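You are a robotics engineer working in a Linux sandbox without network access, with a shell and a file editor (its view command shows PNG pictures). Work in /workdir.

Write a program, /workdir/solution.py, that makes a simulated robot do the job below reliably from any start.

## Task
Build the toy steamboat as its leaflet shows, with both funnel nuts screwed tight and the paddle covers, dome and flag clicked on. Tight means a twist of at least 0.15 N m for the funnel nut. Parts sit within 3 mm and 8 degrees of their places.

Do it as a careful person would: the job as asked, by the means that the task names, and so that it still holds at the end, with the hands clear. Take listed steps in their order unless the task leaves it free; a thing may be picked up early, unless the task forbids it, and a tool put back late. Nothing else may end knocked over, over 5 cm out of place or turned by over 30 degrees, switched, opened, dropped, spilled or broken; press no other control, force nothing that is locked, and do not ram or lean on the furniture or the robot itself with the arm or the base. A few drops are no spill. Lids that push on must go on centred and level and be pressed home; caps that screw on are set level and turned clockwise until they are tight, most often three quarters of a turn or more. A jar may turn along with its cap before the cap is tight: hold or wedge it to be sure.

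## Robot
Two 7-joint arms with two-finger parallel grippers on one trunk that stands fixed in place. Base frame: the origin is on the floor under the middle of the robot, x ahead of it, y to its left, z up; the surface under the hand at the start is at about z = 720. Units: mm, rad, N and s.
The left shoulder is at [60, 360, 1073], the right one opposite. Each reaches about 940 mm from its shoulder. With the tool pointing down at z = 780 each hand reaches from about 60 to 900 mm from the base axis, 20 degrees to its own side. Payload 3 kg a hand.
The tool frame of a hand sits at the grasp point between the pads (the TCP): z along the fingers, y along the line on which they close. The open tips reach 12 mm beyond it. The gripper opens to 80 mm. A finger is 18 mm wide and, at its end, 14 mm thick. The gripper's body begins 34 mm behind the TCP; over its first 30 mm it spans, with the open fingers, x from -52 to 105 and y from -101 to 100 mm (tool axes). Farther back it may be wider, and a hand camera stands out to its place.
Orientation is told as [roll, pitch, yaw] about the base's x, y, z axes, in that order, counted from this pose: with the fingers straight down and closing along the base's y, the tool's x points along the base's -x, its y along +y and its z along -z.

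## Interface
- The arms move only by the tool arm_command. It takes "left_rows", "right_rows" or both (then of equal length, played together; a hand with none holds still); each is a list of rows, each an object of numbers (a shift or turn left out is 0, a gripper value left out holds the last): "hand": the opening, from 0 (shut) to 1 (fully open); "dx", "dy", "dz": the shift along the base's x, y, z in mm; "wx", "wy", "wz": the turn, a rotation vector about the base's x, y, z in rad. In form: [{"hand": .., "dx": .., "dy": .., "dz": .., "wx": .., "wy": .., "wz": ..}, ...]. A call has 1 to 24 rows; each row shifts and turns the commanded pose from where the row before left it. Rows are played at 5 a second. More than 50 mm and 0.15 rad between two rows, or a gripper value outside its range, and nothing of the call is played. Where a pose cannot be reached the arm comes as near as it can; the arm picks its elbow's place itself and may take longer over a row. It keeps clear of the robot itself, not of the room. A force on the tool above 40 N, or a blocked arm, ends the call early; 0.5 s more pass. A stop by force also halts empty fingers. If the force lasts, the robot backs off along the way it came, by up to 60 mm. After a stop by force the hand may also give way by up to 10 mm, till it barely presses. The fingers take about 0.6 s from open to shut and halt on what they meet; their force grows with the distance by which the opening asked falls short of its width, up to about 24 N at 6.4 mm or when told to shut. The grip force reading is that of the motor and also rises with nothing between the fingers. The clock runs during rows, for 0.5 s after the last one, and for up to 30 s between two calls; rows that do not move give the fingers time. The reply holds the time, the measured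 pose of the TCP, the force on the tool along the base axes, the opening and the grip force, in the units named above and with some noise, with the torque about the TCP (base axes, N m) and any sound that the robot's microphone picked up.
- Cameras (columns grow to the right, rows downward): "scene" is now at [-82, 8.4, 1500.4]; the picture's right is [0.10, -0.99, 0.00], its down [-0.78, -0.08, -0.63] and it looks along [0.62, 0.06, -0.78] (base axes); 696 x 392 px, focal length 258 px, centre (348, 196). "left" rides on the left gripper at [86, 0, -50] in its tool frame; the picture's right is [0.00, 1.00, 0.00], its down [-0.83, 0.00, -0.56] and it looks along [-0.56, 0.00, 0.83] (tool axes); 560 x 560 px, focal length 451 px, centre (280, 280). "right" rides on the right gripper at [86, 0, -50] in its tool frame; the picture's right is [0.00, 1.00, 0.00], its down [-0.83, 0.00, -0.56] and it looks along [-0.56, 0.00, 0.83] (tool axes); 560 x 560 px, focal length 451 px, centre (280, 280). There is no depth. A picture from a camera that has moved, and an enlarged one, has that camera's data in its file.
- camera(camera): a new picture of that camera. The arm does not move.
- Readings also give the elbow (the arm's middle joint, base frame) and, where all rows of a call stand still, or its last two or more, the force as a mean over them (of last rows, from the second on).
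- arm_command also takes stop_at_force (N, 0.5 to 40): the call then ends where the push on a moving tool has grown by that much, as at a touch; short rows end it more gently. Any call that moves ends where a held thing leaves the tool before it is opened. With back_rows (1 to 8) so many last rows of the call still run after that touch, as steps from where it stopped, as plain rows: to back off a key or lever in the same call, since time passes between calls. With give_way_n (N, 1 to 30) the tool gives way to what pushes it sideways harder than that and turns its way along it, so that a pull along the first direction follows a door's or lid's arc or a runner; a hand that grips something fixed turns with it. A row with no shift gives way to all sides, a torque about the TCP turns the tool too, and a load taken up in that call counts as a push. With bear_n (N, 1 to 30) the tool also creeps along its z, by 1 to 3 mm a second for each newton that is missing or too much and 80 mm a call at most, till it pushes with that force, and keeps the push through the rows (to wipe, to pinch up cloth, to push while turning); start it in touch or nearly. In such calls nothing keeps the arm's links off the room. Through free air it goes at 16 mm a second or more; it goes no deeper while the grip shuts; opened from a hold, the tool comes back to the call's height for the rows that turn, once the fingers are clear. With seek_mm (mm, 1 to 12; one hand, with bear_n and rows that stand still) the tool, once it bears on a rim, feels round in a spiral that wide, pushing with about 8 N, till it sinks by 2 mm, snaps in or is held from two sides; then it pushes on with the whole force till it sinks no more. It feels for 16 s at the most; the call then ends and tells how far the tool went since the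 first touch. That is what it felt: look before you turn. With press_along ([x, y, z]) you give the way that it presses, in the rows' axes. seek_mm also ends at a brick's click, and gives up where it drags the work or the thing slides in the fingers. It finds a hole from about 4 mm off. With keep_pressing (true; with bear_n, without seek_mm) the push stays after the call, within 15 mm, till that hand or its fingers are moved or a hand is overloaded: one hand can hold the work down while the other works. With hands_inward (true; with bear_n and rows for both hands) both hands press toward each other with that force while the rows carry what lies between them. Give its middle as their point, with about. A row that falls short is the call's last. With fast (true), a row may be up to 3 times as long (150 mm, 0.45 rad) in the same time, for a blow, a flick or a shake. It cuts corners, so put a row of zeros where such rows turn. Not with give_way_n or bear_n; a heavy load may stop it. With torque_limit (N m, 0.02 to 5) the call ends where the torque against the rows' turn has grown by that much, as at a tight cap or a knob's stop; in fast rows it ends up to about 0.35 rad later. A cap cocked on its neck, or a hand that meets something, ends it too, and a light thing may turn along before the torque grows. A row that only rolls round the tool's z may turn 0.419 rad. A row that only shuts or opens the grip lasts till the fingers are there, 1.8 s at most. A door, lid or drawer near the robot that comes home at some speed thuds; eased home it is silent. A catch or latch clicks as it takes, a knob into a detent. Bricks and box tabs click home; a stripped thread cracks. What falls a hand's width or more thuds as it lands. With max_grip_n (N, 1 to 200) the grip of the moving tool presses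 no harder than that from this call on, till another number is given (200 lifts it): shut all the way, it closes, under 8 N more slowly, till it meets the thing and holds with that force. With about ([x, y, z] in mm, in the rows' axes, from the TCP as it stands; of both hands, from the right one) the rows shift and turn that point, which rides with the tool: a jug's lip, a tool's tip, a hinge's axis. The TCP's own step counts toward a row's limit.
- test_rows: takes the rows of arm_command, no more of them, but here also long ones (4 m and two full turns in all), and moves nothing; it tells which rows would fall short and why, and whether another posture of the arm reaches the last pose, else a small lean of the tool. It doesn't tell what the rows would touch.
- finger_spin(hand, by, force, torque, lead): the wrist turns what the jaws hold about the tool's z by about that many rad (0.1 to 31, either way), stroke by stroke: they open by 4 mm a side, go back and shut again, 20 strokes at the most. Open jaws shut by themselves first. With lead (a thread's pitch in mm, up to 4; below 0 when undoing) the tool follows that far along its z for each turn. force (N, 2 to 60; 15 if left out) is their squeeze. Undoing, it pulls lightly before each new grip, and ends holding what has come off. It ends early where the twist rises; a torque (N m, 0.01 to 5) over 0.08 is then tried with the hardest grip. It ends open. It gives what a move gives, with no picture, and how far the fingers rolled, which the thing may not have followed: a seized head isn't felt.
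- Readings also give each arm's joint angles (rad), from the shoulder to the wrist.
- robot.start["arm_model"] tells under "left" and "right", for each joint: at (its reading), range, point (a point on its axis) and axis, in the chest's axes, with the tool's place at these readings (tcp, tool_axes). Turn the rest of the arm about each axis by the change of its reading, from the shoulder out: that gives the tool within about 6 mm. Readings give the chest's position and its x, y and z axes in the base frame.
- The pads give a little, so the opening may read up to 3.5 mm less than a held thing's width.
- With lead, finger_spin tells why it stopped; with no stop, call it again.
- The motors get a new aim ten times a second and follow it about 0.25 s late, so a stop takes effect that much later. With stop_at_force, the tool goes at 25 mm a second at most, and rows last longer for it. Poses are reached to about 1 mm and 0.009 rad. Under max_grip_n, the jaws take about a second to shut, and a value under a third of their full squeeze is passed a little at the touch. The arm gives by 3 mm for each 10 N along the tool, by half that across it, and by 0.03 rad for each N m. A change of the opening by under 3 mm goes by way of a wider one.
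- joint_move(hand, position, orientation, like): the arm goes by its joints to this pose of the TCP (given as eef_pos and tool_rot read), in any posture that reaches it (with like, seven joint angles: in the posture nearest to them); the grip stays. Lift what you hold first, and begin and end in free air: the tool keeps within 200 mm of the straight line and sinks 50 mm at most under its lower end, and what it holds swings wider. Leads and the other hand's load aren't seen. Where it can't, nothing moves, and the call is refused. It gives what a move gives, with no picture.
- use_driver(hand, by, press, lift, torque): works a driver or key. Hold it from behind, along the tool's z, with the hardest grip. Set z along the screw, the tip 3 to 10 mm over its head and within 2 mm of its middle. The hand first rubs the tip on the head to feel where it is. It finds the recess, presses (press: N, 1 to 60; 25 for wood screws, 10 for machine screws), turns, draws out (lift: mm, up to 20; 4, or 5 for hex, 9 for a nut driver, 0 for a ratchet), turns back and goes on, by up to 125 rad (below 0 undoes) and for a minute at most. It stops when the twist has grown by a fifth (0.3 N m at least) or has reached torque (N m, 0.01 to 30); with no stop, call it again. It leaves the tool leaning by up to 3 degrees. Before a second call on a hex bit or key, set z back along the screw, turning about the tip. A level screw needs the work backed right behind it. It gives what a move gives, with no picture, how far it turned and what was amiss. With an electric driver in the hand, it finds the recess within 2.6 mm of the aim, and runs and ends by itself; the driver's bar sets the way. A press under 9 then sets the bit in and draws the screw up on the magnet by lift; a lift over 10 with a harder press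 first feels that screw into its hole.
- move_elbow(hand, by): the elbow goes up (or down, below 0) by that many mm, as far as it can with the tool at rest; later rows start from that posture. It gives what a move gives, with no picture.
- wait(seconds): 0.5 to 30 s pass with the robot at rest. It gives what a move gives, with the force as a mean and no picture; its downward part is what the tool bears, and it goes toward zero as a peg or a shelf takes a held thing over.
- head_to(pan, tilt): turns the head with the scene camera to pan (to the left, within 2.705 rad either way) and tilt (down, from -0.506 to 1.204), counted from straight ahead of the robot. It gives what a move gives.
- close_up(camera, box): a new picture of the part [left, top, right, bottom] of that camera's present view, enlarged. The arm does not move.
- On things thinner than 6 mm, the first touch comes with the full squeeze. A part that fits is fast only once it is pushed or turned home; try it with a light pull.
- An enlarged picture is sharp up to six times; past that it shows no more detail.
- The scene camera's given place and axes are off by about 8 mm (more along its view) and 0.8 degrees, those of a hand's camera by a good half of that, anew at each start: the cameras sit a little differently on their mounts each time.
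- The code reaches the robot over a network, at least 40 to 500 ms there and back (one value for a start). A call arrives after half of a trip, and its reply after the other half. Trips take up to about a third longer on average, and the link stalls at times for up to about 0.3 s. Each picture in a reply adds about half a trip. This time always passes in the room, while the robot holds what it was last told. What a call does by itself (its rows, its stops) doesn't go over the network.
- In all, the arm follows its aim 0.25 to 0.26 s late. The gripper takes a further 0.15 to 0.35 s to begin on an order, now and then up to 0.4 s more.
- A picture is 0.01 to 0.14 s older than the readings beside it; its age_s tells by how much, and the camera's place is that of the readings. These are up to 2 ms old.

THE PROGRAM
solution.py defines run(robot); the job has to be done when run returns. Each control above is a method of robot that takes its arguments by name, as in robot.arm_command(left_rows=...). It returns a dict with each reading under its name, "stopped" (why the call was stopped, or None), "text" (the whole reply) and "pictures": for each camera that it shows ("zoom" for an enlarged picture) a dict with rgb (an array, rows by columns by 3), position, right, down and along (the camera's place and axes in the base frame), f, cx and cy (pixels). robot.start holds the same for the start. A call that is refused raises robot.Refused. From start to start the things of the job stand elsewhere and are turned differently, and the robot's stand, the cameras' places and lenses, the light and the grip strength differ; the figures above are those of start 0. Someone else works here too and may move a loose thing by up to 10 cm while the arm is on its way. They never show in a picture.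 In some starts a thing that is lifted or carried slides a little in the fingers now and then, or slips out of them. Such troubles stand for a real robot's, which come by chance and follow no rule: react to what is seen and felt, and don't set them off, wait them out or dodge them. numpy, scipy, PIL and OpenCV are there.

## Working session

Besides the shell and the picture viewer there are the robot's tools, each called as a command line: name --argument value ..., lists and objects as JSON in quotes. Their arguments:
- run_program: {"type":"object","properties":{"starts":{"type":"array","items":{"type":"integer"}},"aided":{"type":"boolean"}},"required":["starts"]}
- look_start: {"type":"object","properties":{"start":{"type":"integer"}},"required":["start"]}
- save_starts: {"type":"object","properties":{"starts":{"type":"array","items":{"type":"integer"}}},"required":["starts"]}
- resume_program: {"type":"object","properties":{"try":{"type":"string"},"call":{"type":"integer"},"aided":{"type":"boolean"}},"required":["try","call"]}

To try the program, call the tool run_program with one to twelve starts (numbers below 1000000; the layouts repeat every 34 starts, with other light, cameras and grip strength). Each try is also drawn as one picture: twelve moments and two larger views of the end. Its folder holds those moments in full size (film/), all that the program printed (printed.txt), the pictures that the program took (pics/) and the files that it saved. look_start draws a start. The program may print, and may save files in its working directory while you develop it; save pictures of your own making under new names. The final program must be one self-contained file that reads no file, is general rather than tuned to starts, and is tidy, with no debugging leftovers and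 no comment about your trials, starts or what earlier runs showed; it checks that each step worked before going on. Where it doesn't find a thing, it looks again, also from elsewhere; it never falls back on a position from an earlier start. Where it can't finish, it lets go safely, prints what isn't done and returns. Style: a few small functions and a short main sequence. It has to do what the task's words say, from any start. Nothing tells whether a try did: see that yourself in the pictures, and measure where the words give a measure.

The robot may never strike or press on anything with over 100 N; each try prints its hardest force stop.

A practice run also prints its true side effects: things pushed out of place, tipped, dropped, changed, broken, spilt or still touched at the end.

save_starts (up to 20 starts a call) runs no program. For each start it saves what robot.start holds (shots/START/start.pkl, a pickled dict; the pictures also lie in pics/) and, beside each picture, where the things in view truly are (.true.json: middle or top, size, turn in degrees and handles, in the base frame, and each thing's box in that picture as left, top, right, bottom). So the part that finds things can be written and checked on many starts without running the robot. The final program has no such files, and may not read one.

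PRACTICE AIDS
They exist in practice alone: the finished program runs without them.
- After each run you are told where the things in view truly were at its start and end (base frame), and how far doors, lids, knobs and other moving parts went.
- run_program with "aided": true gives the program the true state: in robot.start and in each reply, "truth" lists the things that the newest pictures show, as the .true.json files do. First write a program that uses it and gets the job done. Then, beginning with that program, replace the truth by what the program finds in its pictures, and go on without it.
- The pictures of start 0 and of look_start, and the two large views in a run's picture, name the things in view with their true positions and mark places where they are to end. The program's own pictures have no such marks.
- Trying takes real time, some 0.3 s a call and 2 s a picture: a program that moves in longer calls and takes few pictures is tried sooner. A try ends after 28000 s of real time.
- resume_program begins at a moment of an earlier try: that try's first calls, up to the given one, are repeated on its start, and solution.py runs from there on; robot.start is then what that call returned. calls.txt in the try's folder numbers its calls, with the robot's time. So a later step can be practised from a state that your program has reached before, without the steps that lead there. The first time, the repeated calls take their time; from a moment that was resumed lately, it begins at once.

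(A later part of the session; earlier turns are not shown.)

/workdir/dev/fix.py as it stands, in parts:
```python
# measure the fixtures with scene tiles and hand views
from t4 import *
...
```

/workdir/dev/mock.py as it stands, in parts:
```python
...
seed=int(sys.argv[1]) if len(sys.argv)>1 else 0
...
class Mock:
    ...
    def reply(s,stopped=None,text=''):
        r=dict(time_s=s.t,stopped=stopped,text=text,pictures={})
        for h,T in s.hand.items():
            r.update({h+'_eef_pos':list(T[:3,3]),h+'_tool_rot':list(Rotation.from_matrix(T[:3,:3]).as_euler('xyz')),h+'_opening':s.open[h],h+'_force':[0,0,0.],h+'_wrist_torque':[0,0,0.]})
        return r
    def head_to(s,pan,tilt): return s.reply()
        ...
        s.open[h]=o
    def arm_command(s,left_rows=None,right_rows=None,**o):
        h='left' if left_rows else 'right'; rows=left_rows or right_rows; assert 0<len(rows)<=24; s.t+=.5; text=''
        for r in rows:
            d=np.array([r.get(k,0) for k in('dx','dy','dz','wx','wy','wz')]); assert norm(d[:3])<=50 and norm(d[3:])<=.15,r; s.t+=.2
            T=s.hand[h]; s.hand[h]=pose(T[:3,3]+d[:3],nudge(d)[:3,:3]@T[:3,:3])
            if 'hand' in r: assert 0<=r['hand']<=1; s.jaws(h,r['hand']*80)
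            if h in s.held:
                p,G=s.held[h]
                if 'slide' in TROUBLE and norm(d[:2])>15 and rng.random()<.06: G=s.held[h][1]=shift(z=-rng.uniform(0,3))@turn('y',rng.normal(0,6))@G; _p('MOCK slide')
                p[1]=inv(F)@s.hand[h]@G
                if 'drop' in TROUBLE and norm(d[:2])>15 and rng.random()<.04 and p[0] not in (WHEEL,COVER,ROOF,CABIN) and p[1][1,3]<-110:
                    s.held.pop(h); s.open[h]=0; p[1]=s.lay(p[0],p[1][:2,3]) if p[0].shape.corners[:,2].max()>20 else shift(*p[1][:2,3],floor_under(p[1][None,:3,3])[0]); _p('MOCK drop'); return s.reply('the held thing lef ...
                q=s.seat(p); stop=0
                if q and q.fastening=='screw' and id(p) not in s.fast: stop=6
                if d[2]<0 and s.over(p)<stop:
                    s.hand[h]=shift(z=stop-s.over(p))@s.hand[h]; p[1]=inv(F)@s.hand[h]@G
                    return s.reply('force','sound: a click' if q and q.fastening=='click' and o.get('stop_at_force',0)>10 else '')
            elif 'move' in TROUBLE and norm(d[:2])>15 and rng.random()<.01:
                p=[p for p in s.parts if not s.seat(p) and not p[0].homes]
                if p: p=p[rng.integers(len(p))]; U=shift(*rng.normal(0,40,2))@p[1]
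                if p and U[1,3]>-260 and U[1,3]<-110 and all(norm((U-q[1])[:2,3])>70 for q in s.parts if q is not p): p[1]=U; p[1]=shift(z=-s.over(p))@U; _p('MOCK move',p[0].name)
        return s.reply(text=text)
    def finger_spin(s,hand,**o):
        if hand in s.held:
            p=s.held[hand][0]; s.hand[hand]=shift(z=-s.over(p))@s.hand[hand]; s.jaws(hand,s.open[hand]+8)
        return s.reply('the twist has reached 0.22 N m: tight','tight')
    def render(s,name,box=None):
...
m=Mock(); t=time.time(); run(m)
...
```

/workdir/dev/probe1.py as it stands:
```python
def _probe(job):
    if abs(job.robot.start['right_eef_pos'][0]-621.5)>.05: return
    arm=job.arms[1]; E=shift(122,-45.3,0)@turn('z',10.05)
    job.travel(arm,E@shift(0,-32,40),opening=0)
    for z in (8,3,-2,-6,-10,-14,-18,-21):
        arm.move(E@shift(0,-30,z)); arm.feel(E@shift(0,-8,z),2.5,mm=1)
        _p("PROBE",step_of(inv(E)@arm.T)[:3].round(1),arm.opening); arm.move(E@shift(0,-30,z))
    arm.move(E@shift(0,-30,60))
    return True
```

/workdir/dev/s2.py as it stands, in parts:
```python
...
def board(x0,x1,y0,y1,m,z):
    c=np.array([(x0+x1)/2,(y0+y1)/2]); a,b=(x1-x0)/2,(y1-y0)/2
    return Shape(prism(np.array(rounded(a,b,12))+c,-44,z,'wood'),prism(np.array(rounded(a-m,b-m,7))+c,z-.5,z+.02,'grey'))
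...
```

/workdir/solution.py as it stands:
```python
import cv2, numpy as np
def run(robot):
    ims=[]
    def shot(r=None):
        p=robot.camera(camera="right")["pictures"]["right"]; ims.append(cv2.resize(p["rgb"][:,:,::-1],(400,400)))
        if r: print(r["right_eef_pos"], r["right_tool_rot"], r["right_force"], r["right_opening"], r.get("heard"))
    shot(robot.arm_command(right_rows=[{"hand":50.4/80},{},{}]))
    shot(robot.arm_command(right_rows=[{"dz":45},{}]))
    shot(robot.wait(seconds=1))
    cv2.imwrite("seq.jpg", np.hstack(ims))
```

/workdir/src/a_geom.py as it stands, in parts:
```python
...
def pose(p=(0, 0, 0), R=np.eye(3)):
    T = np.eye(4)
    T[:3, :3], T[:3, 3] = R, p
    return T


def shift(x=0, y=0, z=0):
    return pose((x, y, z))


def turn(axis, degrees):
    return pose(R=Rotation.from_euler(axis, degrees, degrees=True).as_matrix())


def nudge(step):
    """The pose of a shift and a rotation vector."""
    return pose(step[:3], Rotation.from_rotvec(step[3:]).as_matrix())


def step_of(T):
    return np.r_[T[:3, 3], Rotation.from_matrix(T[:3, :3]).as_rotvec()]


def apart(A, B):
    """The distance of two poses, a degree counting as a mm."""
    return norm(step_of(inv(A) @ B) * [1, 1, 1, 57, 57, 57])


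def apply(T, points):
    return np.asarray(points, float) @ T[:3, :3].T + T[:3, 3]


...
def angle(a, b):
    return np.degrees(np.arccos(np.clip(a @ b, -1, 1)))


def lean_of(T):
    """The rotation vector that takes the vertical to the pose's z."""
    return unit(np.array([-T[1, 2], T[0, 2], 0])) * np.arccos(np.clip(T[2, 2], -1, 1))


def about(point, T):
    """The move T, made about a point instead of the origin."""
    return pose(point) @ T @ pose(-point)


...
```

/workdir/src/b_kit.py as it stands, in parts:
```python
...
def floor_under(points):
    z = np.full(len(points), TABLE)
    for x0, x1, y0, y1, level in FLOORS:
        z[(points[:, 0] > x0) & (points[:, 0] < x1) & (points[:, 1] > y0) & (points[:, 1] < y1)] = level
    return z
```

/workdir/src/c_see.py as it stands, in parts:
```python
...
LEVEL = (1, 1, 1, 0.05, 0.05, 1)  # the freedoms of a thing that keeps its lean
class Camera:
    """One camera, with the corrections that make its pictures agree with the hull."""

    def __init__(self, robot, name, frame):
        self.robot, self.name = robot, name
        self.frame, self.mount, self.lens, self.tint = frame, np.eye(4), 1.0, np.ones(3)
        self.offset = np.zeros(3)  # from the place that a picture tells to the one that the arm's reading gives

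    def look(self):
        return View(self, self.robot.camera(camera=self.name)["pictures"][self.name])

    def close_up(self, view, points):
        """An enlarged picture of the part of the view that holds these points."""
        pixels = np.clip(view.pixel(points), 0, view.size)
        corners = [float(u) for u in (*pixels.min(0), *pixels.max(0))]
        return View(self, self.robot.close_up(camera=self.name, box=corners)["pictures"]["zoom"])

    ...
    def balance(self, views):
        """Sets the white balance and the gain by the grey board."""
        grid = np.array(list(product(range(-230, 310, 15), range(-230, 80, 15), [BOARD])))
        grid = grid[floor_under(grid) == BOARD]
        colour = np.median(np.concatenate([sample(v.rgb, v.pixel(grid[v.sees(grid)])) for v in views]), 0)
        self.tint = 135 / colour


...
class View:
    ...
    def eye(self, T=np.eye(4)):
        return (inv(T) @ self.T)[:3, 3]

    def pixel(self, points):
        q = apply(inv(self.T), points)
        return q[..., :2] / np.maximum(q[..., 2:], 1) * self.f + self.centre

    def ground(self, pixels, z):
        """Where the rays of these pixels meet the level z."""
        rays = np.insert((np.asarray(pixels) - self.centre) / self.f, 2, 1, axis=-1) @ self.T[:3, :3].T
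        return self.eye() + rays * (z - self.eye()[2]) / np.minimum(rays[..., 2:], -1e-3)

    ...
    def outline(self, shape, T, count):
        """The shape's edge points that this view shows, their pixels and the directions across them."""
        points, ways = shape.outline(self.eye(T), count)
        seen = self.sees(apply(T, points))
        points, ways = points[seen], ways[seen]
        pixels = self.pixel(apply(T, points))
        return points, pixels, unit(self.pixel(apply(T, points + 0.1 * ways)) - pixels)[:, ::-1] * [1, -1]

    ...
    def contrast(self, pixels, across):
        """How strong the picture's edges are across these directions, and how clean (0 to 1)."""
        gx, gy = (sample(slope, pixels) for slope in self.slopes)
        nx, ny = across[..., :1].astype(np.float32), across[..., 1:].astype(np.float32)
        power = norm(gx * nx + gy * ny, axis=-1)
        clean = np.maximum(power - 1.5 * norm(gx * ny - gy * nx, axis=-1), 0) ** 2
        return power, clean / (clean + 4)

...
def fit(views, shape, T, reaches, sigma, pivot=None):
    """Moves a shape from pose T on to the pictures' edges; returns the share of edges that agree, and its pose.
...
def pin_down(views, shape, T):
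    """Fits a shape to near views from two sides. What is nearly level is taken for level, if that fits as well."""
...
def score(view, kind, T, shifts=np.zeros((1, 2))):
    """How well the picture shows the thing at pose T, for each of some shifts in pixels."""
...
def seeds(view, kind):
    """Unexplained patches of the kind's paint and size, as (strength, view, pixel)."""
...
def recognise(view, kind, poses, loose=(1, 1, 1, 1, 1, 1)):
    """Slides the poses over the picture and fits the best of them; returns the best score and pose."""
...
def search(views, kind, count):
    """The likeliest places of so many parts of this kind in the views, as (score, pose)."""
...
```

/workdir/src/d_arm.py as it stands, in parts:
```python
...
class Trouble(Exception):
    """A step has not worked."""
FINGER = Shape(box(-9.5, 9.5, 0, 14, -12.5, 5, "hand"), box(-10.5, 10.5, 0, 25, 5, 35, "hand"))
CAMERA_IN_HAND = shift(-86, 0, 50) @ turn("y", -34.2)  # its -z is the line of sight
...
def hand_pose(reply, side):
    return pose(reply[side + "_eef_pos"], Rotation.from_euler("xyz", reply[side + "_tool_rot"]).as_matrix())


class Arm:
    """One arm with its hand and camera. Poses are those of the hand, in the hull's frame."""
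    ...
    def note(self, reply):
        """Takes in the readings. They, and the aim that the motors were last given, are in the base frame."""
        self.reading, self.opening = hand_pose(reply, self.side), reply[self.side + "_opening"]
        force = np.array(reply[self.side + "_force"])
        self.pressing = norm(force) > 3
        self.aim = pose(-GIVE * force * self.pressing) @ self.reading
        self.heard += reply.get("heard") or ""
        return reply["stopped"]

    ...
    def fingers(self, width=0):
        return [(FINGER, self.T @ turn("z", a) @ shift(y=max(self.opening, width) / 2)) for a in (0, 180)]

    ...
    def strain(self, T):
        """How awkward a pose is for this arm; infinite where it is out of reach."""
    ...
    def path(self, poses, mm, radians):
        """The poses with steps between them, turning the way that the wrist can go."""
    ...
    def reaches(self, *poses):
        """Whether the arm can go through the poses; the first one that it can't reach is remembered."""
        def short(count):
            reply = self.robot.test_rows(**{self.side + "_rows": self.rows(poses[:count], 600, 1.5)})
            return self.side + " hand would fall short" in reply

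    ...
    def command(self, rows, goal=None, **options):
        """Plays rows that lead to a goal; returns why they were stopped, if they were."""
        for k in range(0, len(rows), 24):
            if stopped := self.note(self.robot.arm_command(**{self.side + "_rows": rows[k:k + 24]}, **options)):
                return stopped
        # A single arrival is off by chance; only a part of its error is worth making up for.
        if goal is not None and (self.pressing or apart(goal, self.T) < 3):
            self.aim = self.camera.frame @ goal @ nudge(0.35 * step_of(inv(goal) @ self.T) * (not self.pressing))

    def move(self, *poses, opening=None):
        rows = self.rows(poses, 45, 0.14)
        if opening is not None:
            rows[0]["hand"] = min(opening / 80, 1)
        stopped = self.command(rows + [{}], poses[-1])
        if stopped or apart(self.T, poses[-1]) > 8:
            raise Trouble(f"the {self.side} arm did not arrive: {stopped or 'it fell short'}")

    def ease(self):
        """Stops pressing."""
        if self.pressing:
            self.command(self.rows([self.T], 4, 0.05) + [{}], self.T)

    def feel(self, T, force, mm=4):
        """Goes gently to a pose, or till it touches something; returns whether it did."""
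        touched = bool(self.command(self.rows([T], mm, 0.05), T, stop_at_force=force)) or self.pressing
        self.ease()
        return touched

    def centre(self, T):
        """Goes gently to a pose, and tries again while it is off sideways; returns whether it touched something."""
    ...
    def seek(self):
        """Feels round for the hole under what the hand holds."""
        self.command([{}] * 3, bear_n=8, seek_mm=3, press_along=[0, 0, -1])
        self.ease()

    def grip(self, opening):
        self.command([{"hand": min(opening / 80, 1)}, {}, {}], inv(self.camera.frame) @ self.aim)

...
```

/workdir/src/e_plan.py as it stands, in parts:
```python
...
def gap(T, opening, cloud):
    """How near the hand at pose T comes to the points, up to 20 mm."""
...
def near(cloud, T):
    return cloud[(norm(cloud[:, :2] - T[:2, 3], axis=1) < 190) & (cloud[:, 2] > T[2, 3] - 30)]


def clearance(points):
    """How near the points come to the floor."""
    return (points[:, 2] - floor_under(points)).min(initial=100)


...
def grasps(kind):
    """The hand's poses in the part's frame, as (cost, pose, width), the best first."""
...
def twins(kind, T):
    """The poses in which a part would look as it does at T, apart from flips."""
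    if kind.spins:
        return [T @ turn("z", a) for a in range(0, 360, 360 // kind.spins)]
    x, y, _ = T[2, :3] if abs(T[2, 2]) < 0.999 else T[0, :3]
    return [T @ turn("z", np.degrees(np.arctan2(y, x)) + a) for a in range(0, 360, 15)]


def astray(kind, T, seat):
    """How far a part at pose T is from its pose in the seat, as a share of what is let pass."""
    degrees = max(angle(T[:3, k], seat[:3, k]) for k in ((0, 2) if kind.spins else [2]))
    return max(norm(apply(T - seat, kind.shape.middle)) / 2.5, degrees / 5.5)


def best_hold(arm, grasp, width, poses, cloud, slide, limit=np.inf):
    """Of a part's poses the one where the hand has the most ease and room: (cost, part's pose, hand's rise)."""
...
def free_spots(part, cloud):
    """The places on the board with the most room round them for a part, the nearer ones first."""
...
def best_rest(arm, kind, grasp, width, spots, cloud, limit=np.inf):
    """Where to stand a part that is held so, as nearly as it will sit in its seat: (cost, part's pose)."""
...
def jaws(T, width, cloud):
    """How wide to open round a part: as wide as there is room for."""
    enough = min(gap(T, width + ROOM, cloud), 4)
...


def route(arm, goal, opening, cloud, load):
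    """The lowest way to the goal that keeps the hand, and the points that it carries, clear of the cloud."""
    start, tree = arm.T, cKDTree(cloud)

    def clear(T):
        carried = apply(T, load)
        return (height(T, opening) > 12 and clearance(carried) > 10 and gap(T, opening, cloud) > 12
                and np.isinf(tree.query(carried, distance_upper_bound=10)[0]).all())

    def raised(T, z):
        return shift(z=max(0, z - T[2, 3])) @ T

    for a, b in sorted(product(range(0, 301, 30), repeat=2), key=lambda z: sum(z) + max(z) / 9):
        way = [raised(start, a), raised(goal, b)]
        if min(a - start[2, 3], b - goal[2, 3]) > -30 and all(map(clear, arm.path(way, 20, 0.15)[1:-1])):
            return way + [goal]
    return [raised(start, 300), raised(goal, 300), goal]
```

```bash
cd /workdir; sed -i 's/self.pressing = norm(force) > 3$/self.pressing = norm(force) > 3.5/' src/d_arm.py; cat > src/f_job.py <<'E'
# ---------------------------------------------------------------- the table

@dataclass(eq=False)
class Part:
    kind: Kind
    T: np.ndarray
    seat: Seat = None  # once it is seen to sit there

    @property
    def middle(self):
        return apply(self.T, self.kind.shape.middle)


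class Table:
    """What is known of the things on the table, and the looks that tell it."""

    def __init__(self, robot):
        frame = shift(600, 0, 764) @ turn("z", -90)
        self.robot, self.head = robot, Camera(robot, "scene", frame)
        self.arms = [Arm(robot, side, frame) for side in ("right", "left")]
        self.parts, self.leaflet = [], None
        self.fixed = FIXTURES.cloud[FIXTURES.cloud[:, 2] > floor_under(FIXTURES.cloud * [1.01, 1.01, 1]) + 0.5]
        self.busy = None  # the arm that is over the table
        self.held = self.grasp = self.width = None  # its part, its pose in the part's frame, the width it pinches
        self.searches = cycle([self.survey, self.sweep])

    def things(self, but=None):
        return [(LEAFLET.shape, self.leaflet)] + [(p.kind.shape, p.T) for p in self.parts if p is not but]

    def cloud(self, but=None):
        return np.concatenate([self.fixed] + [apply(T, shape.cloud[::9 if shape is LEAFLET.shape else 1])
                                              for shape, T in self.things(but)])

    def use(self, arm):
        """Makes room for an arm, or with None for the head's view."""
        if self.busy not in (None, arm):
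            self.travel(self.busy, self.busy.parking)
        self.busy = arm

    def travel(self, arm, goal, opening=None):
        self.use(arm)
        load = apply(inv(self.grasp), self.held.kind.shape.cloud[::3]) if self.held else np.zeros((0, 3))
        arm.move(*route(arm, goal, max(arm.opening, opening or 0), self.cloud(self.held), load), opening=opening)

    def look(self, arm, part=None):
        view = arm.camera.look()
        view.blockers = arm.fingers(self.width if self.held else 0) + [(FIXTURES, np.eye(4))] + self.things(part)
        return view

    def look_from(self, arm, poses, part=None, opening=None):
        return [self.travel(arm, T, opening) or self.look(arm, part) for T in poses]

    def beside(self, arm, part, hover, opening):
        """A pose from which the hand's camera sees a part from another side than from `hover`."""
        poses = [shift(z=z) @ about(part.middle, turn("z", a)) @ hover for z in (10, 40, 80) for a in (60, -60)]
        cloud = self.cloud()
        return min(poses, key=lambda T: min(arm.strain(T), 50) + T[2, 3] / 60 - min(gap(T, opening, cloud), 14))

    def find_hull(self):
        for arm in self.arms:
            arm.move(arm.parking)
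        self.robot.head_to(pan=0, tilt=0.8)
        head, wide = self.head, self.head.look()
        head.tint = np.full(3, 150 / np.median(wide.rgb.max(2)))
        for x, y in ((0, 0), (-300, 0), (300, 0), (0, -150), (0, 200)):
            view = head.close_up(wide, list(product((x - 400, x + 400), (y - 220, y + 230), [-15])))
            spots = [view.ground(pixel, 0) for _, _, pixel in sorted(seeds(view, HULL), key=lambda seed: -seed[0])[:3]]
            found = [recognise(view, HULL, [pose(p) @ turn("z", a) @ shift(-40) for a in range(0, 360, 12)]) for p in spots]
            best, T = max(found, key=lambda f: f[0], default=(0, None))
            if best > 0.35:
                break
        else:
            raise Trouble("the hull is not in sight")
        head.frame = head.frame @ T
        head.calibrate([view], FIXTURES, (6, 4, 3, 2, 1.2, 1))
        head.balance([view])
        for arm in self.arms:
            arm.camera.frame = head.frame
        view = head.close_up(wide, list(product((-400, 450), (60, 330), (TABLE, 120))))
        stands = [shift(x, 150, TABLE) @ turn("z", a) for a in range(-28, 29, 4) for x in (-40, 80)]
        self.leaflet = recognise(view, LEAFLET, stands, (2, 2, 0.01, 0.01, 0.01, 1))[1]
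        self.leaflet[1, 3] = max(self.leaflet[1, 3], 122)  # It stands clear of the board.

    def calibrate(self, arm):
        """Shows the hull to a hand's camera from several sides."""
        camera, views, offsets = arm.camera, [], []
        for x, distance, yaw, tilt in ((40, 340, 5, 35), (20, 290, 80, 50), (40, 320, 165, 20), (20, 230, 90, 10)):
            self.travel(arm, viewpoint((x, 0, 0), distance, 90 - arm.sign * yaw, tilt), opening=80)
            views.append(camera.look())
            views[-1].blockers = arm.fingers() + self.things()
            offsets.append((arm.reading @ CAMERA_IN_HAND - views[-1].told)[:3, 3])
        camera.offset = np.mean(offsets, 0)
        camera.frame = camera.frame @ fit(views[:1], HULL.shape, np.eye(4), (20, 14, 10, 7, 5), (25, 25, 10, 0.01, 0.01, 0.03))[1]
        arm.sight = camera.calibrate(views, HULL.shape, (8, 6, 4, 3, 1.5, 0.8, 0.5, 0.4))
        camera.balance(views)

    def collect(self, views):
        """Finds the loose parts anew in these views."""
        self.parts = [part for part in self.parts if part.seat]
        for kind in SEARCH_ORDER:
            for view in views:
                view.blockers = [b for b in view.blockers if b[0] is FINGER] + [(FIXTURES, np.eye(4))] + self.things()
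            if missing := self.missing(kind):
                self.parts += [Part(kind, T) for _, T in search(views, kind, missing)]

    def missing(self, kind):
        return sum(seat.kind is kind for seat in SEATS) - sum(part.kind is kind for part in self.parts)

    def survey(self):
        """Looks the table over with the head's camera."""
        self.use(None)
        wide = self.head.look()
        self.collect([self.head.close_up(wide, list(product((x, x + 380), (y, y + 290), (TABLE, -10))))
                      for x in (-470, -160, 150) for y in (-310, -70)])

    def sweep(self):
        """Looks the table over with the hands' cameras."""
        views = []
        for x, y in product((350, 130, -90, -310), (-180, 70)):
            arm = self.arms[x < 0]
            self.use(arm)
            poses = [viewpoint((x, y, BOARD), 340, yaw, tilt) for yaw in range(0, 360, 30) for tilt in (15, 25)]
            T = next((T for T in sorted(poses, key=arm.strain)[:4] if arm.reaches(T)), None)
            views += self.look_from(arm, [] if T is None else [T], opening=80)
        self.collect(views)

    def find(self, kind):
        """A loose part of this kind; if one is missing, the table is looked over first."""
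        for _ in range(3):
            if self.missing(kind):
                next(self.searches)()
            if loose := [part for part in self.parts if part.kind is kind and not part.seat]:
                self.parts.append(self.parts.pop(self.parts.index(loose[0])))  # Its twin has the next turn.
                return loose[0]
        raise Trouble(f"the {kind.name} is not in sight")

    def refit(self, views, part):
        """Brings a loose part's pose up to date from near views; raises if the part is not there."""
        found = locate(views, part.kind, part.T)
        if found is None:
            self.parts.remove(part)
            raise Trouble(f"the {part.kind.name} is no longer where it was")
        sunk = -clearance(apply(found, part.kind.shape.corners))
        part.T = shift(z=sunk if 0 < sunk < 4 else 0) @ found

    def inspect(self, views, part, seat, end, slack=1):
        """Sees whether a part sits at `end` in its seat; raises, with its pose brought up to date, if not."""
        shape = part.kind.shape
        support, T = fit(views, shape, end, (1.5, 0.8, 0.5), (1, 1, 1, 0.02, 0.02, 0.05))
        better, U = max((pin_down(views, shape, start) for start in (T, part.T)), key=lambda f: f[0])
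        part.T, part.seat = (U, None) if better > max(support + 0.04, 0.35) else (T, None)
        if max(support, better) < 0.22:
            self.refit(views, part)
        if astray(part.kind, part.T, end) > slack:
            raise Trouble(f"the {part.kind.name} does not sit right")
        part.T, part.seat = end, seat


# ---------------------------------------------------------------- the job

@dataclass
class Plan:
    """An arm takes a part with its hand at `take` and sets it down, in a seat or aside, with its hand at `put`."""
    arm: Arm
    width: float
    take: np.ndarray
    put: np.ndarray
    seat: Seat


class Job(Table):
    """The steps that are done on the table."""

    def __init__(self, robot):
        super().__init__(robot)
        self.clicked = set()

    def plan(self, part, seat):
        """The easiest way to take a part to its seat or, with no seat, to stand it on a free spot; or None."""
        kind, best, cheapest, cloud = part.kind, None, np.inf, self.cloud(part)
        here, there = near(cloud, part.T), near(cloud, seat.T) if seat else free_spots(part, cloud)
        flips = [part.T, part.T @ about(kind.shape.middle, turn("x", 180))][:1 + kind.flips]
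        starts = [T for flip in flips for T in twins(kind, flip)]
        for (cost, grasp, width), arm in product(grasps(kind), self.arms):
            cost += 0.3 * (arm is not self.busy) + 12 * max(0, 0.55 - arm.sight)
            if cost > cheapest or seat and seat.fastening == "screw" and grasp[2, 2] < 0.999:
                continue
            take, start, rise = best_hold(arm, grasp, width, starts, here, 4, cheapest - cost)
            if start is None:
                continue
            hand, limit = shift(z=rise) @ start @ grasp, cheapest - cost - take
            grasp = inv(start) @ hand
            if seat:
                put, end, rise = best_hold(arm, grasp, width, twins(kind, seat.T), there, seat.slide, limit)
            else:
                (put, end), rise = best_rest(arm, kind, grasp, width, there, cloud, limit), 0
            if end is not None:
                cheapest, best = cost + take + put, Plan(arm, width, hand, shift(z=rise) @ end @ grasp, seat)
                best.start = start
        return best

    def approach(self, part, seat):
        """Brings a hand over a part and sees it from there; returns the plan for it."""
        seen = []
        for _ in range(12):
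            plan = seat and self.plan(part, seat) or self.plan(part, None)
            if not plan and seen:
                raise Trouble(f"there is no way to grasp the {part.kind.name}")
            arm = plan.arm if plan else self.arms[int(part.middle[0] < 20)]
            hover = plan.take @ shift(z=50) if plan else pose(part.middle + 110 * UP) @ turn("z", 90 - 20 * arm.sign)
            opening = jaws(plan.take, plan.width, self.cloud(part)) if plan else 80
            self.use(arm)
            if arm in seen and (apart(arm.T, hover) < 18 or seen.count(arm) > 1):
                self.travel(arm, hover, opening)
                return plan
            poses = [self.beside(arm, part, hover, opening), hover]
            if arm.reaches(*poses, *([plan.take, shift(z=60) @ plan.take, shift(z=100) @ plan.put, plan.put] if plan else [])):
                self.refit(self.look_from(arm, poses, part, opening), part)
                seen.append(arm)
        raise Trouble(f"no hand gets over the {part.kind.name}")

    def take(self, part, plan):
        arm, hand, opening = plan.arm, plan.take, plan.arm.opening
        if (arm.centre(hand @ shift(z=30)) or arm.centre(hand)) and apart(arm.T, hand) > 3:
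            arm.refused.append(hand)
            raise Trouble(f"the hand met something on its way to the {part.kind.name}")
        # The jaws will centre the part and square it.
        self.grasp = inv(plan.start) @ hand @ nudge(step_of(inv(hand) @ arm.T) * [1, 0, 1, 0, 1, 0])
        arm.grip(0)
        if not -5 < arm.opening - plan.width < 2.5 or arm.feel(shift(z=35) @ arm.T, 12, mm=5) and arm.opening > 3:
            arm.grip(opening)
            raise Trouble(f"the {part.kind.name} could not be picked up")
        self.held, self.width = part, plan.width
        self.check_jaws()

    def check_jaws(self):
        if self.busy.opening < max(self.width - 9, 0.6 * self.width):
            part, self.held = self.held, None
            self.parts.remove(part)
            raise Trouble(f"the {part.kind.name} slipped out of the fingers")

    def check_grasp(self):
        """Sees how the held part now sits between the fingers."""
        self.check_jaws()
        self.grasp = grasp_seen(self.look(self.busy, self.held), self.held.kind, self.busy.T, self.grasp)

    def hover(self, seat):
        """Carries the held part to just over its seat; returns its pose in the seat and how high to let it go."""
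        arm, cloud = self.busy, near(self.cloud(self.held), seat.T)
        for count in range(5):
            _, end, rise = best_hold(arm, self.grasp, self.width, twins(seat.kind, seat.T), cloud, seat.slide)
            if end is None or seat.fastening == "screw" and (self.grasp[2, 2] < 0.996 or norm(self.grasp[:2, 3]) > 2.5):
                raise Trouble(f"the {seat.kind.name} sits askew in the fingers")
            over = shift(z=max(seat.lead, rise) + 16) @ end @ self.grasp
            if count and apart(arm.T, over) < 7:
                return end, rise
            self.travel(arm, over)
            self.check_grasp()
        raise Trouble(f"the {seat.kind.name} keeps shifting in the fingers")

    def lower(self, seat, end, rise):
        """Feels the held part on to its mate and down; returns whether it went in."""
        arm, home = self.busy, end @ self.grasp
        enough = home[2, 3] + {"screw": 12.2, "click": 3.2, "": rise + 2.3}[seat.fastening]
        arm.centre(shift(z=max(seat.lead + 3, rise)) @ home)
        for may_seek in (True, False):
            while (before := arm.T[2, 3]) > enough or before > home[2, 3] + rise + 1 and not seat.fastening:
                arm.feel(shift(z=rise or -3) @ home, 5, mm=2.5)
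                self.check_jaws()
                if arm.T[2, 3] > before - 1:
                    break
            if arm.T[2, 3] < enough:
                return True
            if may_seek:
                arm.seek()
                home[:2, 3] = arm.T[:2, 3]
        return False

    def click(self, seat):
        """Presses the held part home; returns whether it is fast."""
        arm = self.busy
        for force in (12, 22):
            arm.feel(shift(z=-16) @ arm.T, force, mm=1.5)
            if "snap" in arm.heard or seat in self.clicked:
                self.clicked.add(seat)
                return True
        return arm.feel(shift(z=8) @ arm.T, 4, mm=1.5)

    def screw(self, seat):
        """Turns the held nut down its stud; returns whether it came tight."""
        tight = any(self.busy.screw() for _ in range(6))
        self.grasp = inv(seat.T) @ self.busy.T
        return tight

    def let_go(self):
        """Opens the jaws and draws the hand back gently."""
        arm, part, self.held = self.busy, self.held, None
        part.T = arm.T @ inv(self.grasp)
        arm.grip(jaws(arm.T, self.width, self.cloud(part)))
        arm.feel(arm.T @ shift(z=20), 6, mm=3)
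        arm.move(arm.T @ shift(z=30))

    def mount(self, seat):
        """Puts the held part in its seat, fastens it and sees that it sits right."""
        arm, part = self.busy, self.held
        for _ in range(3):
            arm.heard = ""
            end, rise = self.hover(seat)
            if self.lower(seat, end, rise) and (seat.fastening != "click" or self.click(seat)):
                break
            arm.feel(shift(z=end[2, 3] + seat.lead + 10 - (arm.T @ inv(self.grasp))[2, 3]) @ arm.T, 12)
        else:
            raise Trouble(f"the {part.kind.name} does not go home")
        fast = seat.fastening != "screw" or self.screw(seat)
        self.let_go()
        views = [self.look(arm, part)] + self.look_from(arm, [self.beside(arm, part, arm.T, arm.opening)], part)
        self.inspect(views, part, seat, end)
        if not fast:
            part.seat = None
            raise Trouble(f"the {part.kind.name} does not come tight")

    def set_aside(self):
        """Stands the held part on a free spot."""
        arm, part, cloud = self.busy, self.held, self.cloud(self.held)
        _, end = best_rest(arm, part.kind, self.grasp, self.width, free_spots(part, cloud), cloud)
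        if end is not None:
            self.travel(arm, shift(z=25) @ end @ self.grasp)
        self.check_jaws()
        arm.feel(shift(z=-40) @ arm.T, 4, mm=2.5)
        self.let_go()

    def recover(self):
        """Gets the busy hand empty and clear of things after a trouble."""
        if self.busy:
            self.busy.ease()
            self.busy.feel(shift(z=max(0, min(40, 120 - self.busy.T[2, 3]))) @ self.busy.T, 10, mm=5)
        if self.held:
            self.check_jaws()
            self.set_aside()

    def place(self, seat):
        """Gets a part into a seat, trying again after troubles; returns whether it sits there."""
        self.searches = cycle([self.survey, self.sweep])
        for attempt in range(12):
            try:
                if attempt:
                    self.recover()
                part = self.find(seat.kind)
                plan = self.approach(part, seat)
                self.take(part, plan)
                self.mount(seat) if plan.seat else self.set_aside()
                if part.seat:
                    return True
            except (Trouble, self.robot.Refused) as trouble:
                print(trouble)
        return False


def run(robot):
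    job = Job(robot)
    job.find_hull()
    job.survey()
    for arm in job.arms:
        job.calibrate(arm)
    for seat in SEATS:
        job.place(seat)
    job.use(None)
E
python - <<'E'
f='/workdir/src/c_see.py'; s=open(f).read()
s=s.rstrip('\n')+'''


def locate(views, kind, T):
    """The pose of a part in near views from two sides, at about T or elsewhere in them; None if it isn't there."""
    def guesses():
        yield [T, recognise(view, kind, [T], LEVEL)[1]]
        yield [U for v in views for _, U in search([v], kind, 1)]

    view, found = views[-1], []
    for poses in guesses():
        for support, U in (pin_down(views, kind.shape, guess) for guess in poses):
            found.append((support + min(max(score(v, kind, U)[0] for v in views), 0.6) / 2, U))
        best, U = max(found, key=lambda f: f[0])
        if best > 0.72:
            break
    return U if best > 0.5 else None


def grasp_seen(view, kind, hand, grasp):
    """The hand's pose in the frame of the part that it holds, which may have slid since it was `grasp`."""
    def fitted(slip):
        return fit([view], kind.shape, hand @ slip @ inv(grasp), (2, 1.2, 0.8, 0.5, 0.3), freedom, grasp)

    def edges(slip):
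        return view.contrast(*view.outline(kind.shape, hand @ slip @ inv(grasp), 70)[1:])[1].sum()

    freedom = (2, 0.3, 2, 0.01, 0.03, 0.05 if kind.spins == 1 else 0.01)
    support, T = fitted(np.eye(4))
    slips = [shift(z=-mm) @ turn("y", a) for mm, a in product((0, 3, 6), (0, 10, -10))][1:]
    best, U = max(map(fitted, slips), key=lambda f: f[0])
    return inv(U if best > support + 0.05 else T) @ hand


'''
s=s.replace('''    def edges(slip):
        return view.contrast(*view.outline(kind.shape, hand @ slip @ inv(grasp), 70)[1:])[1].sum()

''','')
open(f,'w').write(s)
f='/workdir/src/e_plan.py'; s=open(f).read()
s=s.replace('''def route(''','''def viewpoint(point, distance, yaw, tilt):
    """The hand's pose that turns its camera to a point, from this far and tilted so far from straight down."""
    return pose(point) @ turn("yz", (-tilt, yaw)) @ shift(z=distance) @ inv(CAMERA_IN_HAND)


def route(''')
open(f,'w').write(s)
f='/workdir/src/f_job.py'; s=open(f).read()
s=s.replace('''    """An arm takes a part with its hand at `take` and sets it down, in a seat or aside, with its hand at `put`."""
    arm: Arm
    width: float
''','''    """An arm takes a part that lies at `start` and sets it down in a seat or aside; take and put are its poses."""
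    arm: Arm
    width: float
    start: np.ndarray
''').replace('''Plan(arm, width, hand, shift(z=rise) @ end @ grasp, seat)
                best.start = start''','''Plan(arm, width, start, hand, shift(z=rise) @ end @ grasp, seat)''')
open(f,'w').write(s)
E
cat > dev/hook.py <<'E'


# ================================================================ DEV HOOK (not part of the final program)
import pickle as _pk, time as _tm, traceback as _tb, os as _os, sys as _sy
np.set_printoptions(suppress=True, precision=1, linewidth=200)
import builtins as _b
def print(*a, **k):
    if "file" in k: return _b.print(*a, **k)
    _b.print("PRINT", *a, file=_LOG, flush=True); _NP[0] += 1
    if _NP[0] <= 6: _b.print(*[str(x)[:90] for x in a], **k)
_LOG, _IMS, _N, _NP = open("log.txt", "w"), [], [0], [0]
def _p(*a):
    print(*a, file=_LOG, flush=True)
def _f(T):
    l = np.degrees(lean_of(T)); return "[%.1f %.1f %.1f | %.1f %.1f %.0f]" % (*T[:3, 3], *l[:2], np.degrees(np.arctan2(T[1, 0] - T[0, 1], T[0, 0] + T[1, 1])))
def _draw(views, shape, T, text, size=200):
    ims = []
    for v in views:
        im = np.ascontiguousarray(v.rgb[:, :, ::-1]); U = v.outline(shape, T, 120)[1]
        C = v.pixel(apply(T, shape.corners)); c = (C.max(0) + C.min(0)) / 2; h = min((C.max(0) - C.min(0)).max() * .7, 330); o = c - h; k = size / (2 * h)
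        im = cv2.warpAffine(im, np.array([[k, 0, -k * o[0]], [0, k, -k * o[1]]]), (size, size), flags=cv2.INTER_AREA)
        for u in (U - o) * k: cv2.circle(im, tuple(np.round(u * 8).astype(int)), 5, (0, 255, 0), -1, cv2.LINE_AA, 3)
        t = "%d %s" % (len(_IMS), text)
        cv2.putText(im, t, (2, 12), 0, .42, (0, 0, 0), 3); cv2.putText(im, t, (2, 12), 0, .42, (0, 255, 255), 1); ims.append(im)
    _IMS.append(0); cv2.imwrite("o%03d.jpg" % (len(_IMS) - 1), np.hstack(ims)); return "img %d" % (len(_IMS) - 1)
_SH = {id(k.shape): k.name for k in SEARCH_ORDER + [LEAFLET]}; _SH[id(FINGER)] = "finger"; _SH[id(FIXTURES)] = "fixtures"
def _case(what, views, **k):
    vs = [dict(png=cv2.imencode(".png", v.rgb)[1], told=v.told, f=v.told_f, centre=v.centre, cam=(v.camera.frame, v.camera.mount, v.camera.lens, v.camera.tint, v.camera.offset),
               blockers=[(_SH[id(s)], T) for s, T in v.blockers]) for v in views]
    _pk.dump(dict(what=what, views=vs, **k), open("case%03d.pkl" % len(_IMS), "wb"))
class _Spy:
    def __init__(s, robot): s.r = robot; s.start = robot.start; s.Refused = robot.Refused; s.job = None
    def __getattr__(s, name):
        def call(**kw):
            r = getattr(s.r, name)(**kw); _N[0] += 1
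            if name in ("camera", "close_up", "head_to"):
                if r.get("heard"): _p("   HEARD", r["heard"])
                return r
            if name == "test_rows":
                for k in r:
                    if "fall short" in k: _p("   #%d test_rows" % _N[0], k, str(r[k])[:140])
                return r
            side = kw.get("hand") or ("left" if "left_rows" in kw else "right")
            arm = [a for a in s.job.arms if a.side == side][0]; T = inv(arm.camera.frame) @ hand_pose(r, side)
            opts = " ".join("%s=%s" % (k[:4], v) for k, v in kw.items() if not k.endswith("_rows") and k not in ("hand", "press_along"))
            extra = {k: v for k, v in r.items() if "mean force" not in k and k not in s.start and k not in ("pictures", "truth") and "joints allow" not in k and "arm_model" != k and not k.startswith("stopped")}
            held = " part " + _f(T @ inv(s.job.grasp)) if s.job.held else " " + _f(T)
            st = (r["stopped"] or "").replace("the force on the tool changed by as much as was asked; the commanded pose now lies on the row's line, as far along as the tool got", "TOUCH").replace("stopped in row", "row")
            _p("   #%d %.0fs %s %s%s F%s o%.1f" % (_N[0], r["time_s"], side[0], name if name != "arm_command" else len(kw[side + "_rows"]), held, np.array(r[side + "_force"]) @ arm.camera.frame[:3, :3], r[side + "_opening"]),
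               opts, st[:140], extra or "")
            return r
        return call
def _sup(vs, kind, T): return "sup %.2f sc %s" % (fit(vs, kind.shape, T, (.5,), [.1] * 3 + [.001] * 3)[0], " ".join("%.2f" % score(v, kind, T)[0] for v in vs))
_locate, _grasp_seen, _inspect, _collect, _calibrate = locate, grasp_seen, Table.inspect, Table.collect, Table.calibrate
def locate(views, kind, T):
    U = _locate(views, kind, T); _case("locate", views, kind=kind.name, T=T, out=U); V = T if U is None else U
    _p(" refit", kind.name, "LOST" if U is None else "", _f(V), "moved", norm(apply(T - V, kind.shape.middle)).round(1), _sup(views, kind, V), _draw(views, kind.shape, V, "see " + kind.name)); return U
def grasp_seen(view, kind, hand, grasp):
    g = _grasp_seen(view, kind, hand, grasp); T = hand @ inv(g); _case("grasp", [view], kind=kind.name, hand=hand, grasp=grasp, out=g)
    _p(" in hand", kind.name, "slip", _f(inv(g) @ grasp), _sup([view], kind, T), _draw([view], kind.shape, T, "held")); return g
def _new_inspect(self, views, part, seat, end, *a, **k):
    _case("inspect", views, kind=part.kind.name, T=part.T, end=end)
    s, U = pin_down(views, part.kind.shape, end)
    try: _inspect(self, views, part, seat, end, *a, **k)
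    finally: _p(" INSPECT", part.kind.name, "OK" if part.seat else "BAD " + _f(part.T), "off", apply(U - end, part.kind.shape.middle), "astray %.2f" % astray(part.kind, U, end), _sup(views, part.kind, U), _draw(views, part.kind.shape, U if part.seat else part.T, "set"))
def _new_collect(self, views):
    _collect(self, views)
    _p("survey:", "; ".join("%s %d %d t%d" % (p.kind.name.split()[-1] if "buoy" not in p.kind.name else p.kind.name[:6], *p.middle[:2], angle(p.T[:3, 2], UP)) for p in self.parts if not p.seat), "MISSING", [k.name for k in SEARCH_ORDER if self.missing(k)])
def _new_calibrate(self, arm):
    _calibrate(self, arm); c = arm.camera; _p("calib", arm.side, "%.2f" % arm.sight, _f(c.frame), step_of(c.mount)[:3], "%.4f" % c.lens, c.tint.round(2).tolist())
Table.inspect, Table.collect, Table.calibrate = _new_inspect, _new_collect, _new_calibrate
def _state(job):
    cam = lambda c: (c.frame, c.mount, c.lens, c.tint, c.offset)
    return dict(head=cam(job.head), arms=[(cam(a.camera), a.sight) for a in job.arms], leaflet=job.leaflet, busy=job.busy and job.busy.side,
                parts=[(p.kind.name, p.T, p.seat and SEATS.index(p.seat)) for p in job.parts])
def _load(job, st):
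    job.head.frame, job.head.mount, job.head.lens, job.head.tint, job.head.offset = st["head"]
    for a, (c, q) in zip(job.arms, st["arms"]):
        a.camera.frame, a.camera.mount, a.camera.lens, a.camera.tint, a.camera.offset = c; a.sight = q
        if a.side == st["busy"]: job.busy = a
    job.leaflet = st["leaflet"]
    job.parts = [Part([k for k in SEARCH_ORDER if k.name == n][0], T, None if s is None or s is False else SEATS[s]) for n, T, s in st["parts"]]
_init, _place, _run = Job.__init__, Job.place, run
def _new_init(self, robot):
    _init(self, robot); robot.job = self
def _new_place(self, seat):
    k = SEATS.index(seat)
    if k < _FROM or k >= _TO: return True
    _p("== seat", k, seat.kind.name, "after call", _N[0], "cpu %.0f" % _tm.process_time()); _pk.dump(_state(self), open("state%02d.pkl" % k, "wb"))
    return _place(self, seat)
Job.__init__, Job.place = _new_init, _new_place
def run(robot):
    global _FROM, _TO
    _FROM, _TO = globals().get("_SPANS", {}).get(robot.start["right_eef_pos"][0], (_FROM, _TO))
    if _STATE:
        import base64
        Table.find_hull = lambda self: _load(self, _pk.loads(base64.b64decode(_STATE)))
        Table.calibrate = lambda self, arm: None
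        real = Table.survey
        def once(self): Table.survey = real
        Table.survey = once
    try:
        _run(_Spy(robot))
    except Exception:
        _p(_tb.format_exc()); _b.print(_tb.format_exc()[-150:])
    _p("end cpu %.0f" % _tm.process_time())
E
cat > dev/ov.sh <<'E'
#!/bin/bash
# ov.sh RUN n n n ... -> m.png of overlays
cd /workdir; python - "$@" <<'P'
import sys,cv2,numpy as np,os
d=sys.argv[1] if os.path.isdir(sys.argv[1]) else 'runs/'+sys.argv[1]
ims=[]
for n in sys.argv[2:]:
    i=cv2.imread('%s/o%03d.jpg'%(d,int(n)))
    if i is not None: ims+=[i[:,k:k+200] for k in range(0,i.shape[1],200)]
c=min(6,len(ims)); h,w=200,200
M=np.zeros((-(-len(ims)//c)*h,c*w,3),np.uint8)
for k,i in enumerate(ims): M[k//c*h:k//c*h+h,k%c*w:k%c*w+w]=i
cv2.imwrite('m.png',M)
P
E
python - <<'E'
f='/workdir/dev/mock.py'; s=open(f).read()
s=s.replace("return s.reply('force','sound: a click' if q and q.fastening=='click' and o.get('stop_at_force',0)>10 else '')","return dict(s.reply('force'),**({'heard':'snap'} if q and q.fastening=='click' and o.get('stop_at_force',0)>10 else {}))")
s=s.replace("s.reply('the twist has reached 0.22 N m: tight','tight')","s.reply('the twist at the wrist rose to the torque asked for')")
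open(f,'w').write(s)
E
./build.sh dev; (timeout 560 python dev/mock.py 1 > /tmp/m1.txt 2>&1 & TROUBLE=lie timeout 560 python dev/mock.py 2 > /tmp/m2.txt 2>&1; wait); tail -12 /tmp/m1.txt /tmp/m2.txt
```

```text
tail: option used in invalid context -- 1
```

```bash
cd /workdir; for f in /tmp/m1.txt /tmp/m2.txt; do echo "## $f"; tail -n 12 $f; done; pgrep -af mock.py; ls -la src; grep -c . /tmp/mock1/log.txt /tmp/mock2/log.txt
```

```text
## /tmp/m1.txt
mock: 299s real, 589s sim; not seated: []
## /tmp/m2.txt
there is no way to grasp the wheelhouse
there is no way to grasp the wheelhouse
there is no way to grasp the wheelhouse
there is no way to grasp the wheelhouse
there is no way to grasp the wheelhouse
there is no way to grasp the wheelhouse
total 84
drwxr-xr-x 2 agent agent  4096 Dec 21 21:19 .
drwxr-xr-x 8 agent agent  4096 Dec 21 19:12 ..
-rw-r--r-- 1 agent agent  7550 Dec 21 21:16 a_geom.py
-rw-r--r-- 1 agent agent  8590 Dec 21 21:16 b_kit.py
-rw-r--r-- 1 agent agent 18410 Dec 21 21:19 c_see.py
-rw-r--r-- 1 agent agent  6697 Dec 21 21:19 d_arm.py
-rw-r--r-- 1 agent agent  6549 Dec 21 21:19 e_plan.py
-rw-r--r-- 1 agent agent 17597 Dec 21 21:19 f_job.py
/tmp/mock1/log.txt:369
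/tmp/mock2/log.txt:446
```

```bash
cd /workdir
grep -v "^   #" /tmp/mock2/log.txt | cut -c1-150 | awk '!/INSPECT.*OK|in hand/' | head -70; grep "== seat" /tmp/mock1/log.txt | awk '{printf "%s:%s ", $3, $NF}'
```

```text
survey: cabin 30 -133 t0; roof 35 -218 t0; wheelhouse -188 -233 t90; cover -189 -20 t0; cover -330 -123 t0; wheel -210 -127 t90; wheel -210 -207 t90; 
calib right 0.69 [628.0 95.5 764.4 | 0.0 -0.0 -90] [-0. -0. -0.] 0.9999 [1.0, 1.0, 1.0]
calib left 0.70 [628.0 95.5 764.5 | -0.0 0.0 -90] [ 0.  -0.1 -0.2] 1.0001 [1.0, 1.0, 1.0]
== seat 0 ballast after call 30 cpu 53
 refit ballast  [198.8 -194.2 -21.6 | 34.2 83.2 59] moved 1.7 sup 0.61 sc 0.78 0.81 img 0
 refit ballast  [240.1 -129.9 -34.2 | -0.0 -0.0 180] moved 0.9 sup 0.56 sc 0.59 0.60 img 1
== seat 1 paddle wheel after call 67 cpu 77
 refit paddle wheel  [-210.1 -128.0 -5.1 | 90.0 -0.0 1] moved 0.3 sup 0.48 sc 0.63 0.69 img 4
== seat 2 paddle wheel after call 87 cpu 88
 refit paddle wheel  [-210.1 -208.0 -5.1 | 90.0 -0.1 0] moved 0.3 sup 0.48 sc 0.61 0.69 img 7
== seat 3 paddle cover after call 107 cpu 100
 refit paddle cover  [-190.0 -20.0 -35.0 | -0.0 -0.0 180] moved 0.9 sup 0.58 sc 0.81 0.76 img 10
== seat 4 paddle cover after call 128 cpu 110
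 refit paddle cover  [-330.3 -123.2 -43.9 | 0.0 -0.0 68] moved 0.1 sup 0.60 sc 0.80 0.77 img 13
== seat 5 cabin after call 149 cpu 121
 refit cabin  [30.2 -133.9 -35.0 | 0.0 -0.0 2] moved 0.1 sup 0.77 sc 0.97 0.97 img 16
== seat 6 roof after call 170 cpu 137
 refit roof  [34.9 -218.3 -27.3 | 0.0 -0.0 -0] moved 0.1 sup 0.77 sc 0.99 1.00 img 19
== seat 7 funnel after call 190 cpu 151
 refit funnel  [-70.8 -245.0 -21.6 | -37.7 87.8 112] moved 0.8 sup 0.60 sc 0.92 0.93 img 22
 refit funnel  [-70.2 -244.8 -22.4 | -37.0 84.4 114] moved 1.7 sup 0.64 sc 0.93 0.88 img 23
== seat 8 funnel after call 217 cpu 169
 refit funnel  [-376.3 -240.2 -32.0 | -27.0 85.8 111] moved 0.1 sup 0.79 sc 0.97 0.94 img 26
== seat 9 funnel nut after call 238 cpu 181
 refit funnel nut  [-90.8 -150.1 -35.1 | 0.0 0.0 3] moved 0.1 sup 0.78 sc 0.97 0.98 img 29
== seat 10 funnel nut after call 259 cpu 194
 refit funnel nut  [160.0 -130.0 -35.2 | 0.0 -0.0 0] moved 0.3 sup 0.78 sc 0.99 0.98 img 32
== seat 11 wheelhouse after call 280 cpu 207
 refit wheelhouse  [-212.8 -235.0 -16.0 | -6.7 89.8 95] moved 0.2 sup 0.73 sc 0.86 0.88 img 35
PRINT there is no way to grasp the wheelhouse
 refit wheelhouse  [-212.8 -235.0 -16.0 | -6.7 89.7 95] moved 0.1 sup 0.73 sc 0.87 0.88 img 36
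PRINT there is no way to grasp the wheelhouse
 refit wheelhouse  [-212.8 -235.0 -16.0 | -6.7 89.7 95] moved 0.1 sup 0.73 sc 0.88 0.88 img 37
PRINT there is no way to grasp the wheelhouse
 refit wheelhouse  [-212.8 -235.0 -16.0 | -6.7 89.7 95] moved 0.1 sup 0.73 sc 0.88 0.88 img 38
PRINT there is no way to grasp the wheelhouse
 refit wheelhouse  [-212.8 -235.0 -16.0 | -6.7 89.7 95] moved 0.1 sup 0.73 sc 0.88 0.88 img 39
PRINT there is no way to grasp the wheelhouse
 refit wheelhouse  [-212.8 -235.0 -16.0 | -6.7 89.7 96] moved 0.1 sup 0.73 sc 0.88 0.88 img 40
PRINT there is no way to grasp the wheelhouse
 refit wheelhouse  [-212.8 -235.0 -16.0 | -6.7 89.7 96] moved 0.1 sup 0.73 sc 0.88 0.91 img 41
PRINT there is no way to grasp the wheelhouse
 refit wheelhouse  [-212.8 -235.0 -16.0 | -6.7 89.7 96] moved 0.1 sup 0.72 sc 0.87 0.88 img 42
PRINT there is no way to grasp the wheelhouse
 refit wheelhouse  [-212.8 -235.0 -16.0 | -6.7 89.7 97] moved 0.1 sup 0.72 sc 0.87 0.87 img 43
PRINT there is no way to grasp the wheelhouse
 refit wheelhouse  [-212.8 -235.0 -16.0 | -6.7 89.7 97] moved 0.1 sup 0.72 sc 0.87 0.87 img 44
PRINT there is no way to grasp the wheelhouse
 refit wheelhouse  [-212.8 -235.0 -16.0 | -6.7 89.7 97] moved 0.1 sup 0.72 sc 0.87 0.88 img 45
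PRINT there is no way to grasp the wheelhouse
 refit wheelhouse  [-212.8 -235.0 -16.0 | -6.7 89.7 97] moved 0.1 sup 0.72 sc 0.87 0.88 img 46
PRINT there is no way to grasp the wheelhouse
== seat 12 duck after call 351 cpu 261
 refit duck  [301.8 146.7 -28.2 | -72.8 -52.9 -54] moved 0.1 sup 0.69 sc 0.83 0.86 img 47
 refit duck  [273.9 -78.1 -26.8 | -24.9 -43.2 -30] moved 0.1 sup 0.61 sc 0.78 0.79 img 48
== seat 13 mast after call 388 cpu 277
 refit mast  [286.2 51.8 -35.0 | -0.0 -0.0 -0] moved 0.1 sup 0.74 sc 0.73 0.70 img 51
== seat 14 dome after call 408 cpu 287
 refit dome  [280.0 -206.0 -34.5 | 0.0 0.0 3] moved 0.3 sup 0.65 sc 0.91 0.92 img 54
== seat 15 flag after call 429 cpu 300
 refit flag  [389.8 -230.7 -12.3 | -12.2 -89.2 -9] moved 0.1 sup 0.75 sc 0.94 0.93 img 57
== seat 16 orange lifebuoy after call 450 cpu 311
 refit orange lifebuoy  [121.0 -209.2 -35.2 | 0.0 -0.0 2] moved 0.2 sup 0.74 sc 0.95 0.96 img 60
== seat 17 white lifebuoy after call 471 cpu 325
 refit white lifebuoy  [436.9 -186.2 -44.0 | 0.0 0.0 0] moved 0.2 sup 0.75 sc 0.97 0.96 img 63
== seat 18 purple lifebuoy after call 492 cpu 339
 refit purple lifebuoy  [401.8 -62.9 -44.0 | 0.0 -0.0 -2] moved 0.1 sup 0.74 sc 0.92 0.94 img 66
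end cpu 352
PRINT mock: 360s real, 740s sim; not seated: ['wheelhouse']
0:49 1:63 2:73 3:85 4:97 5:107 6:124 7:137 8:149 9:163 10:177 11:190 12:203 13:215 14:226 15:239 16:250 17:266 18:280 
```

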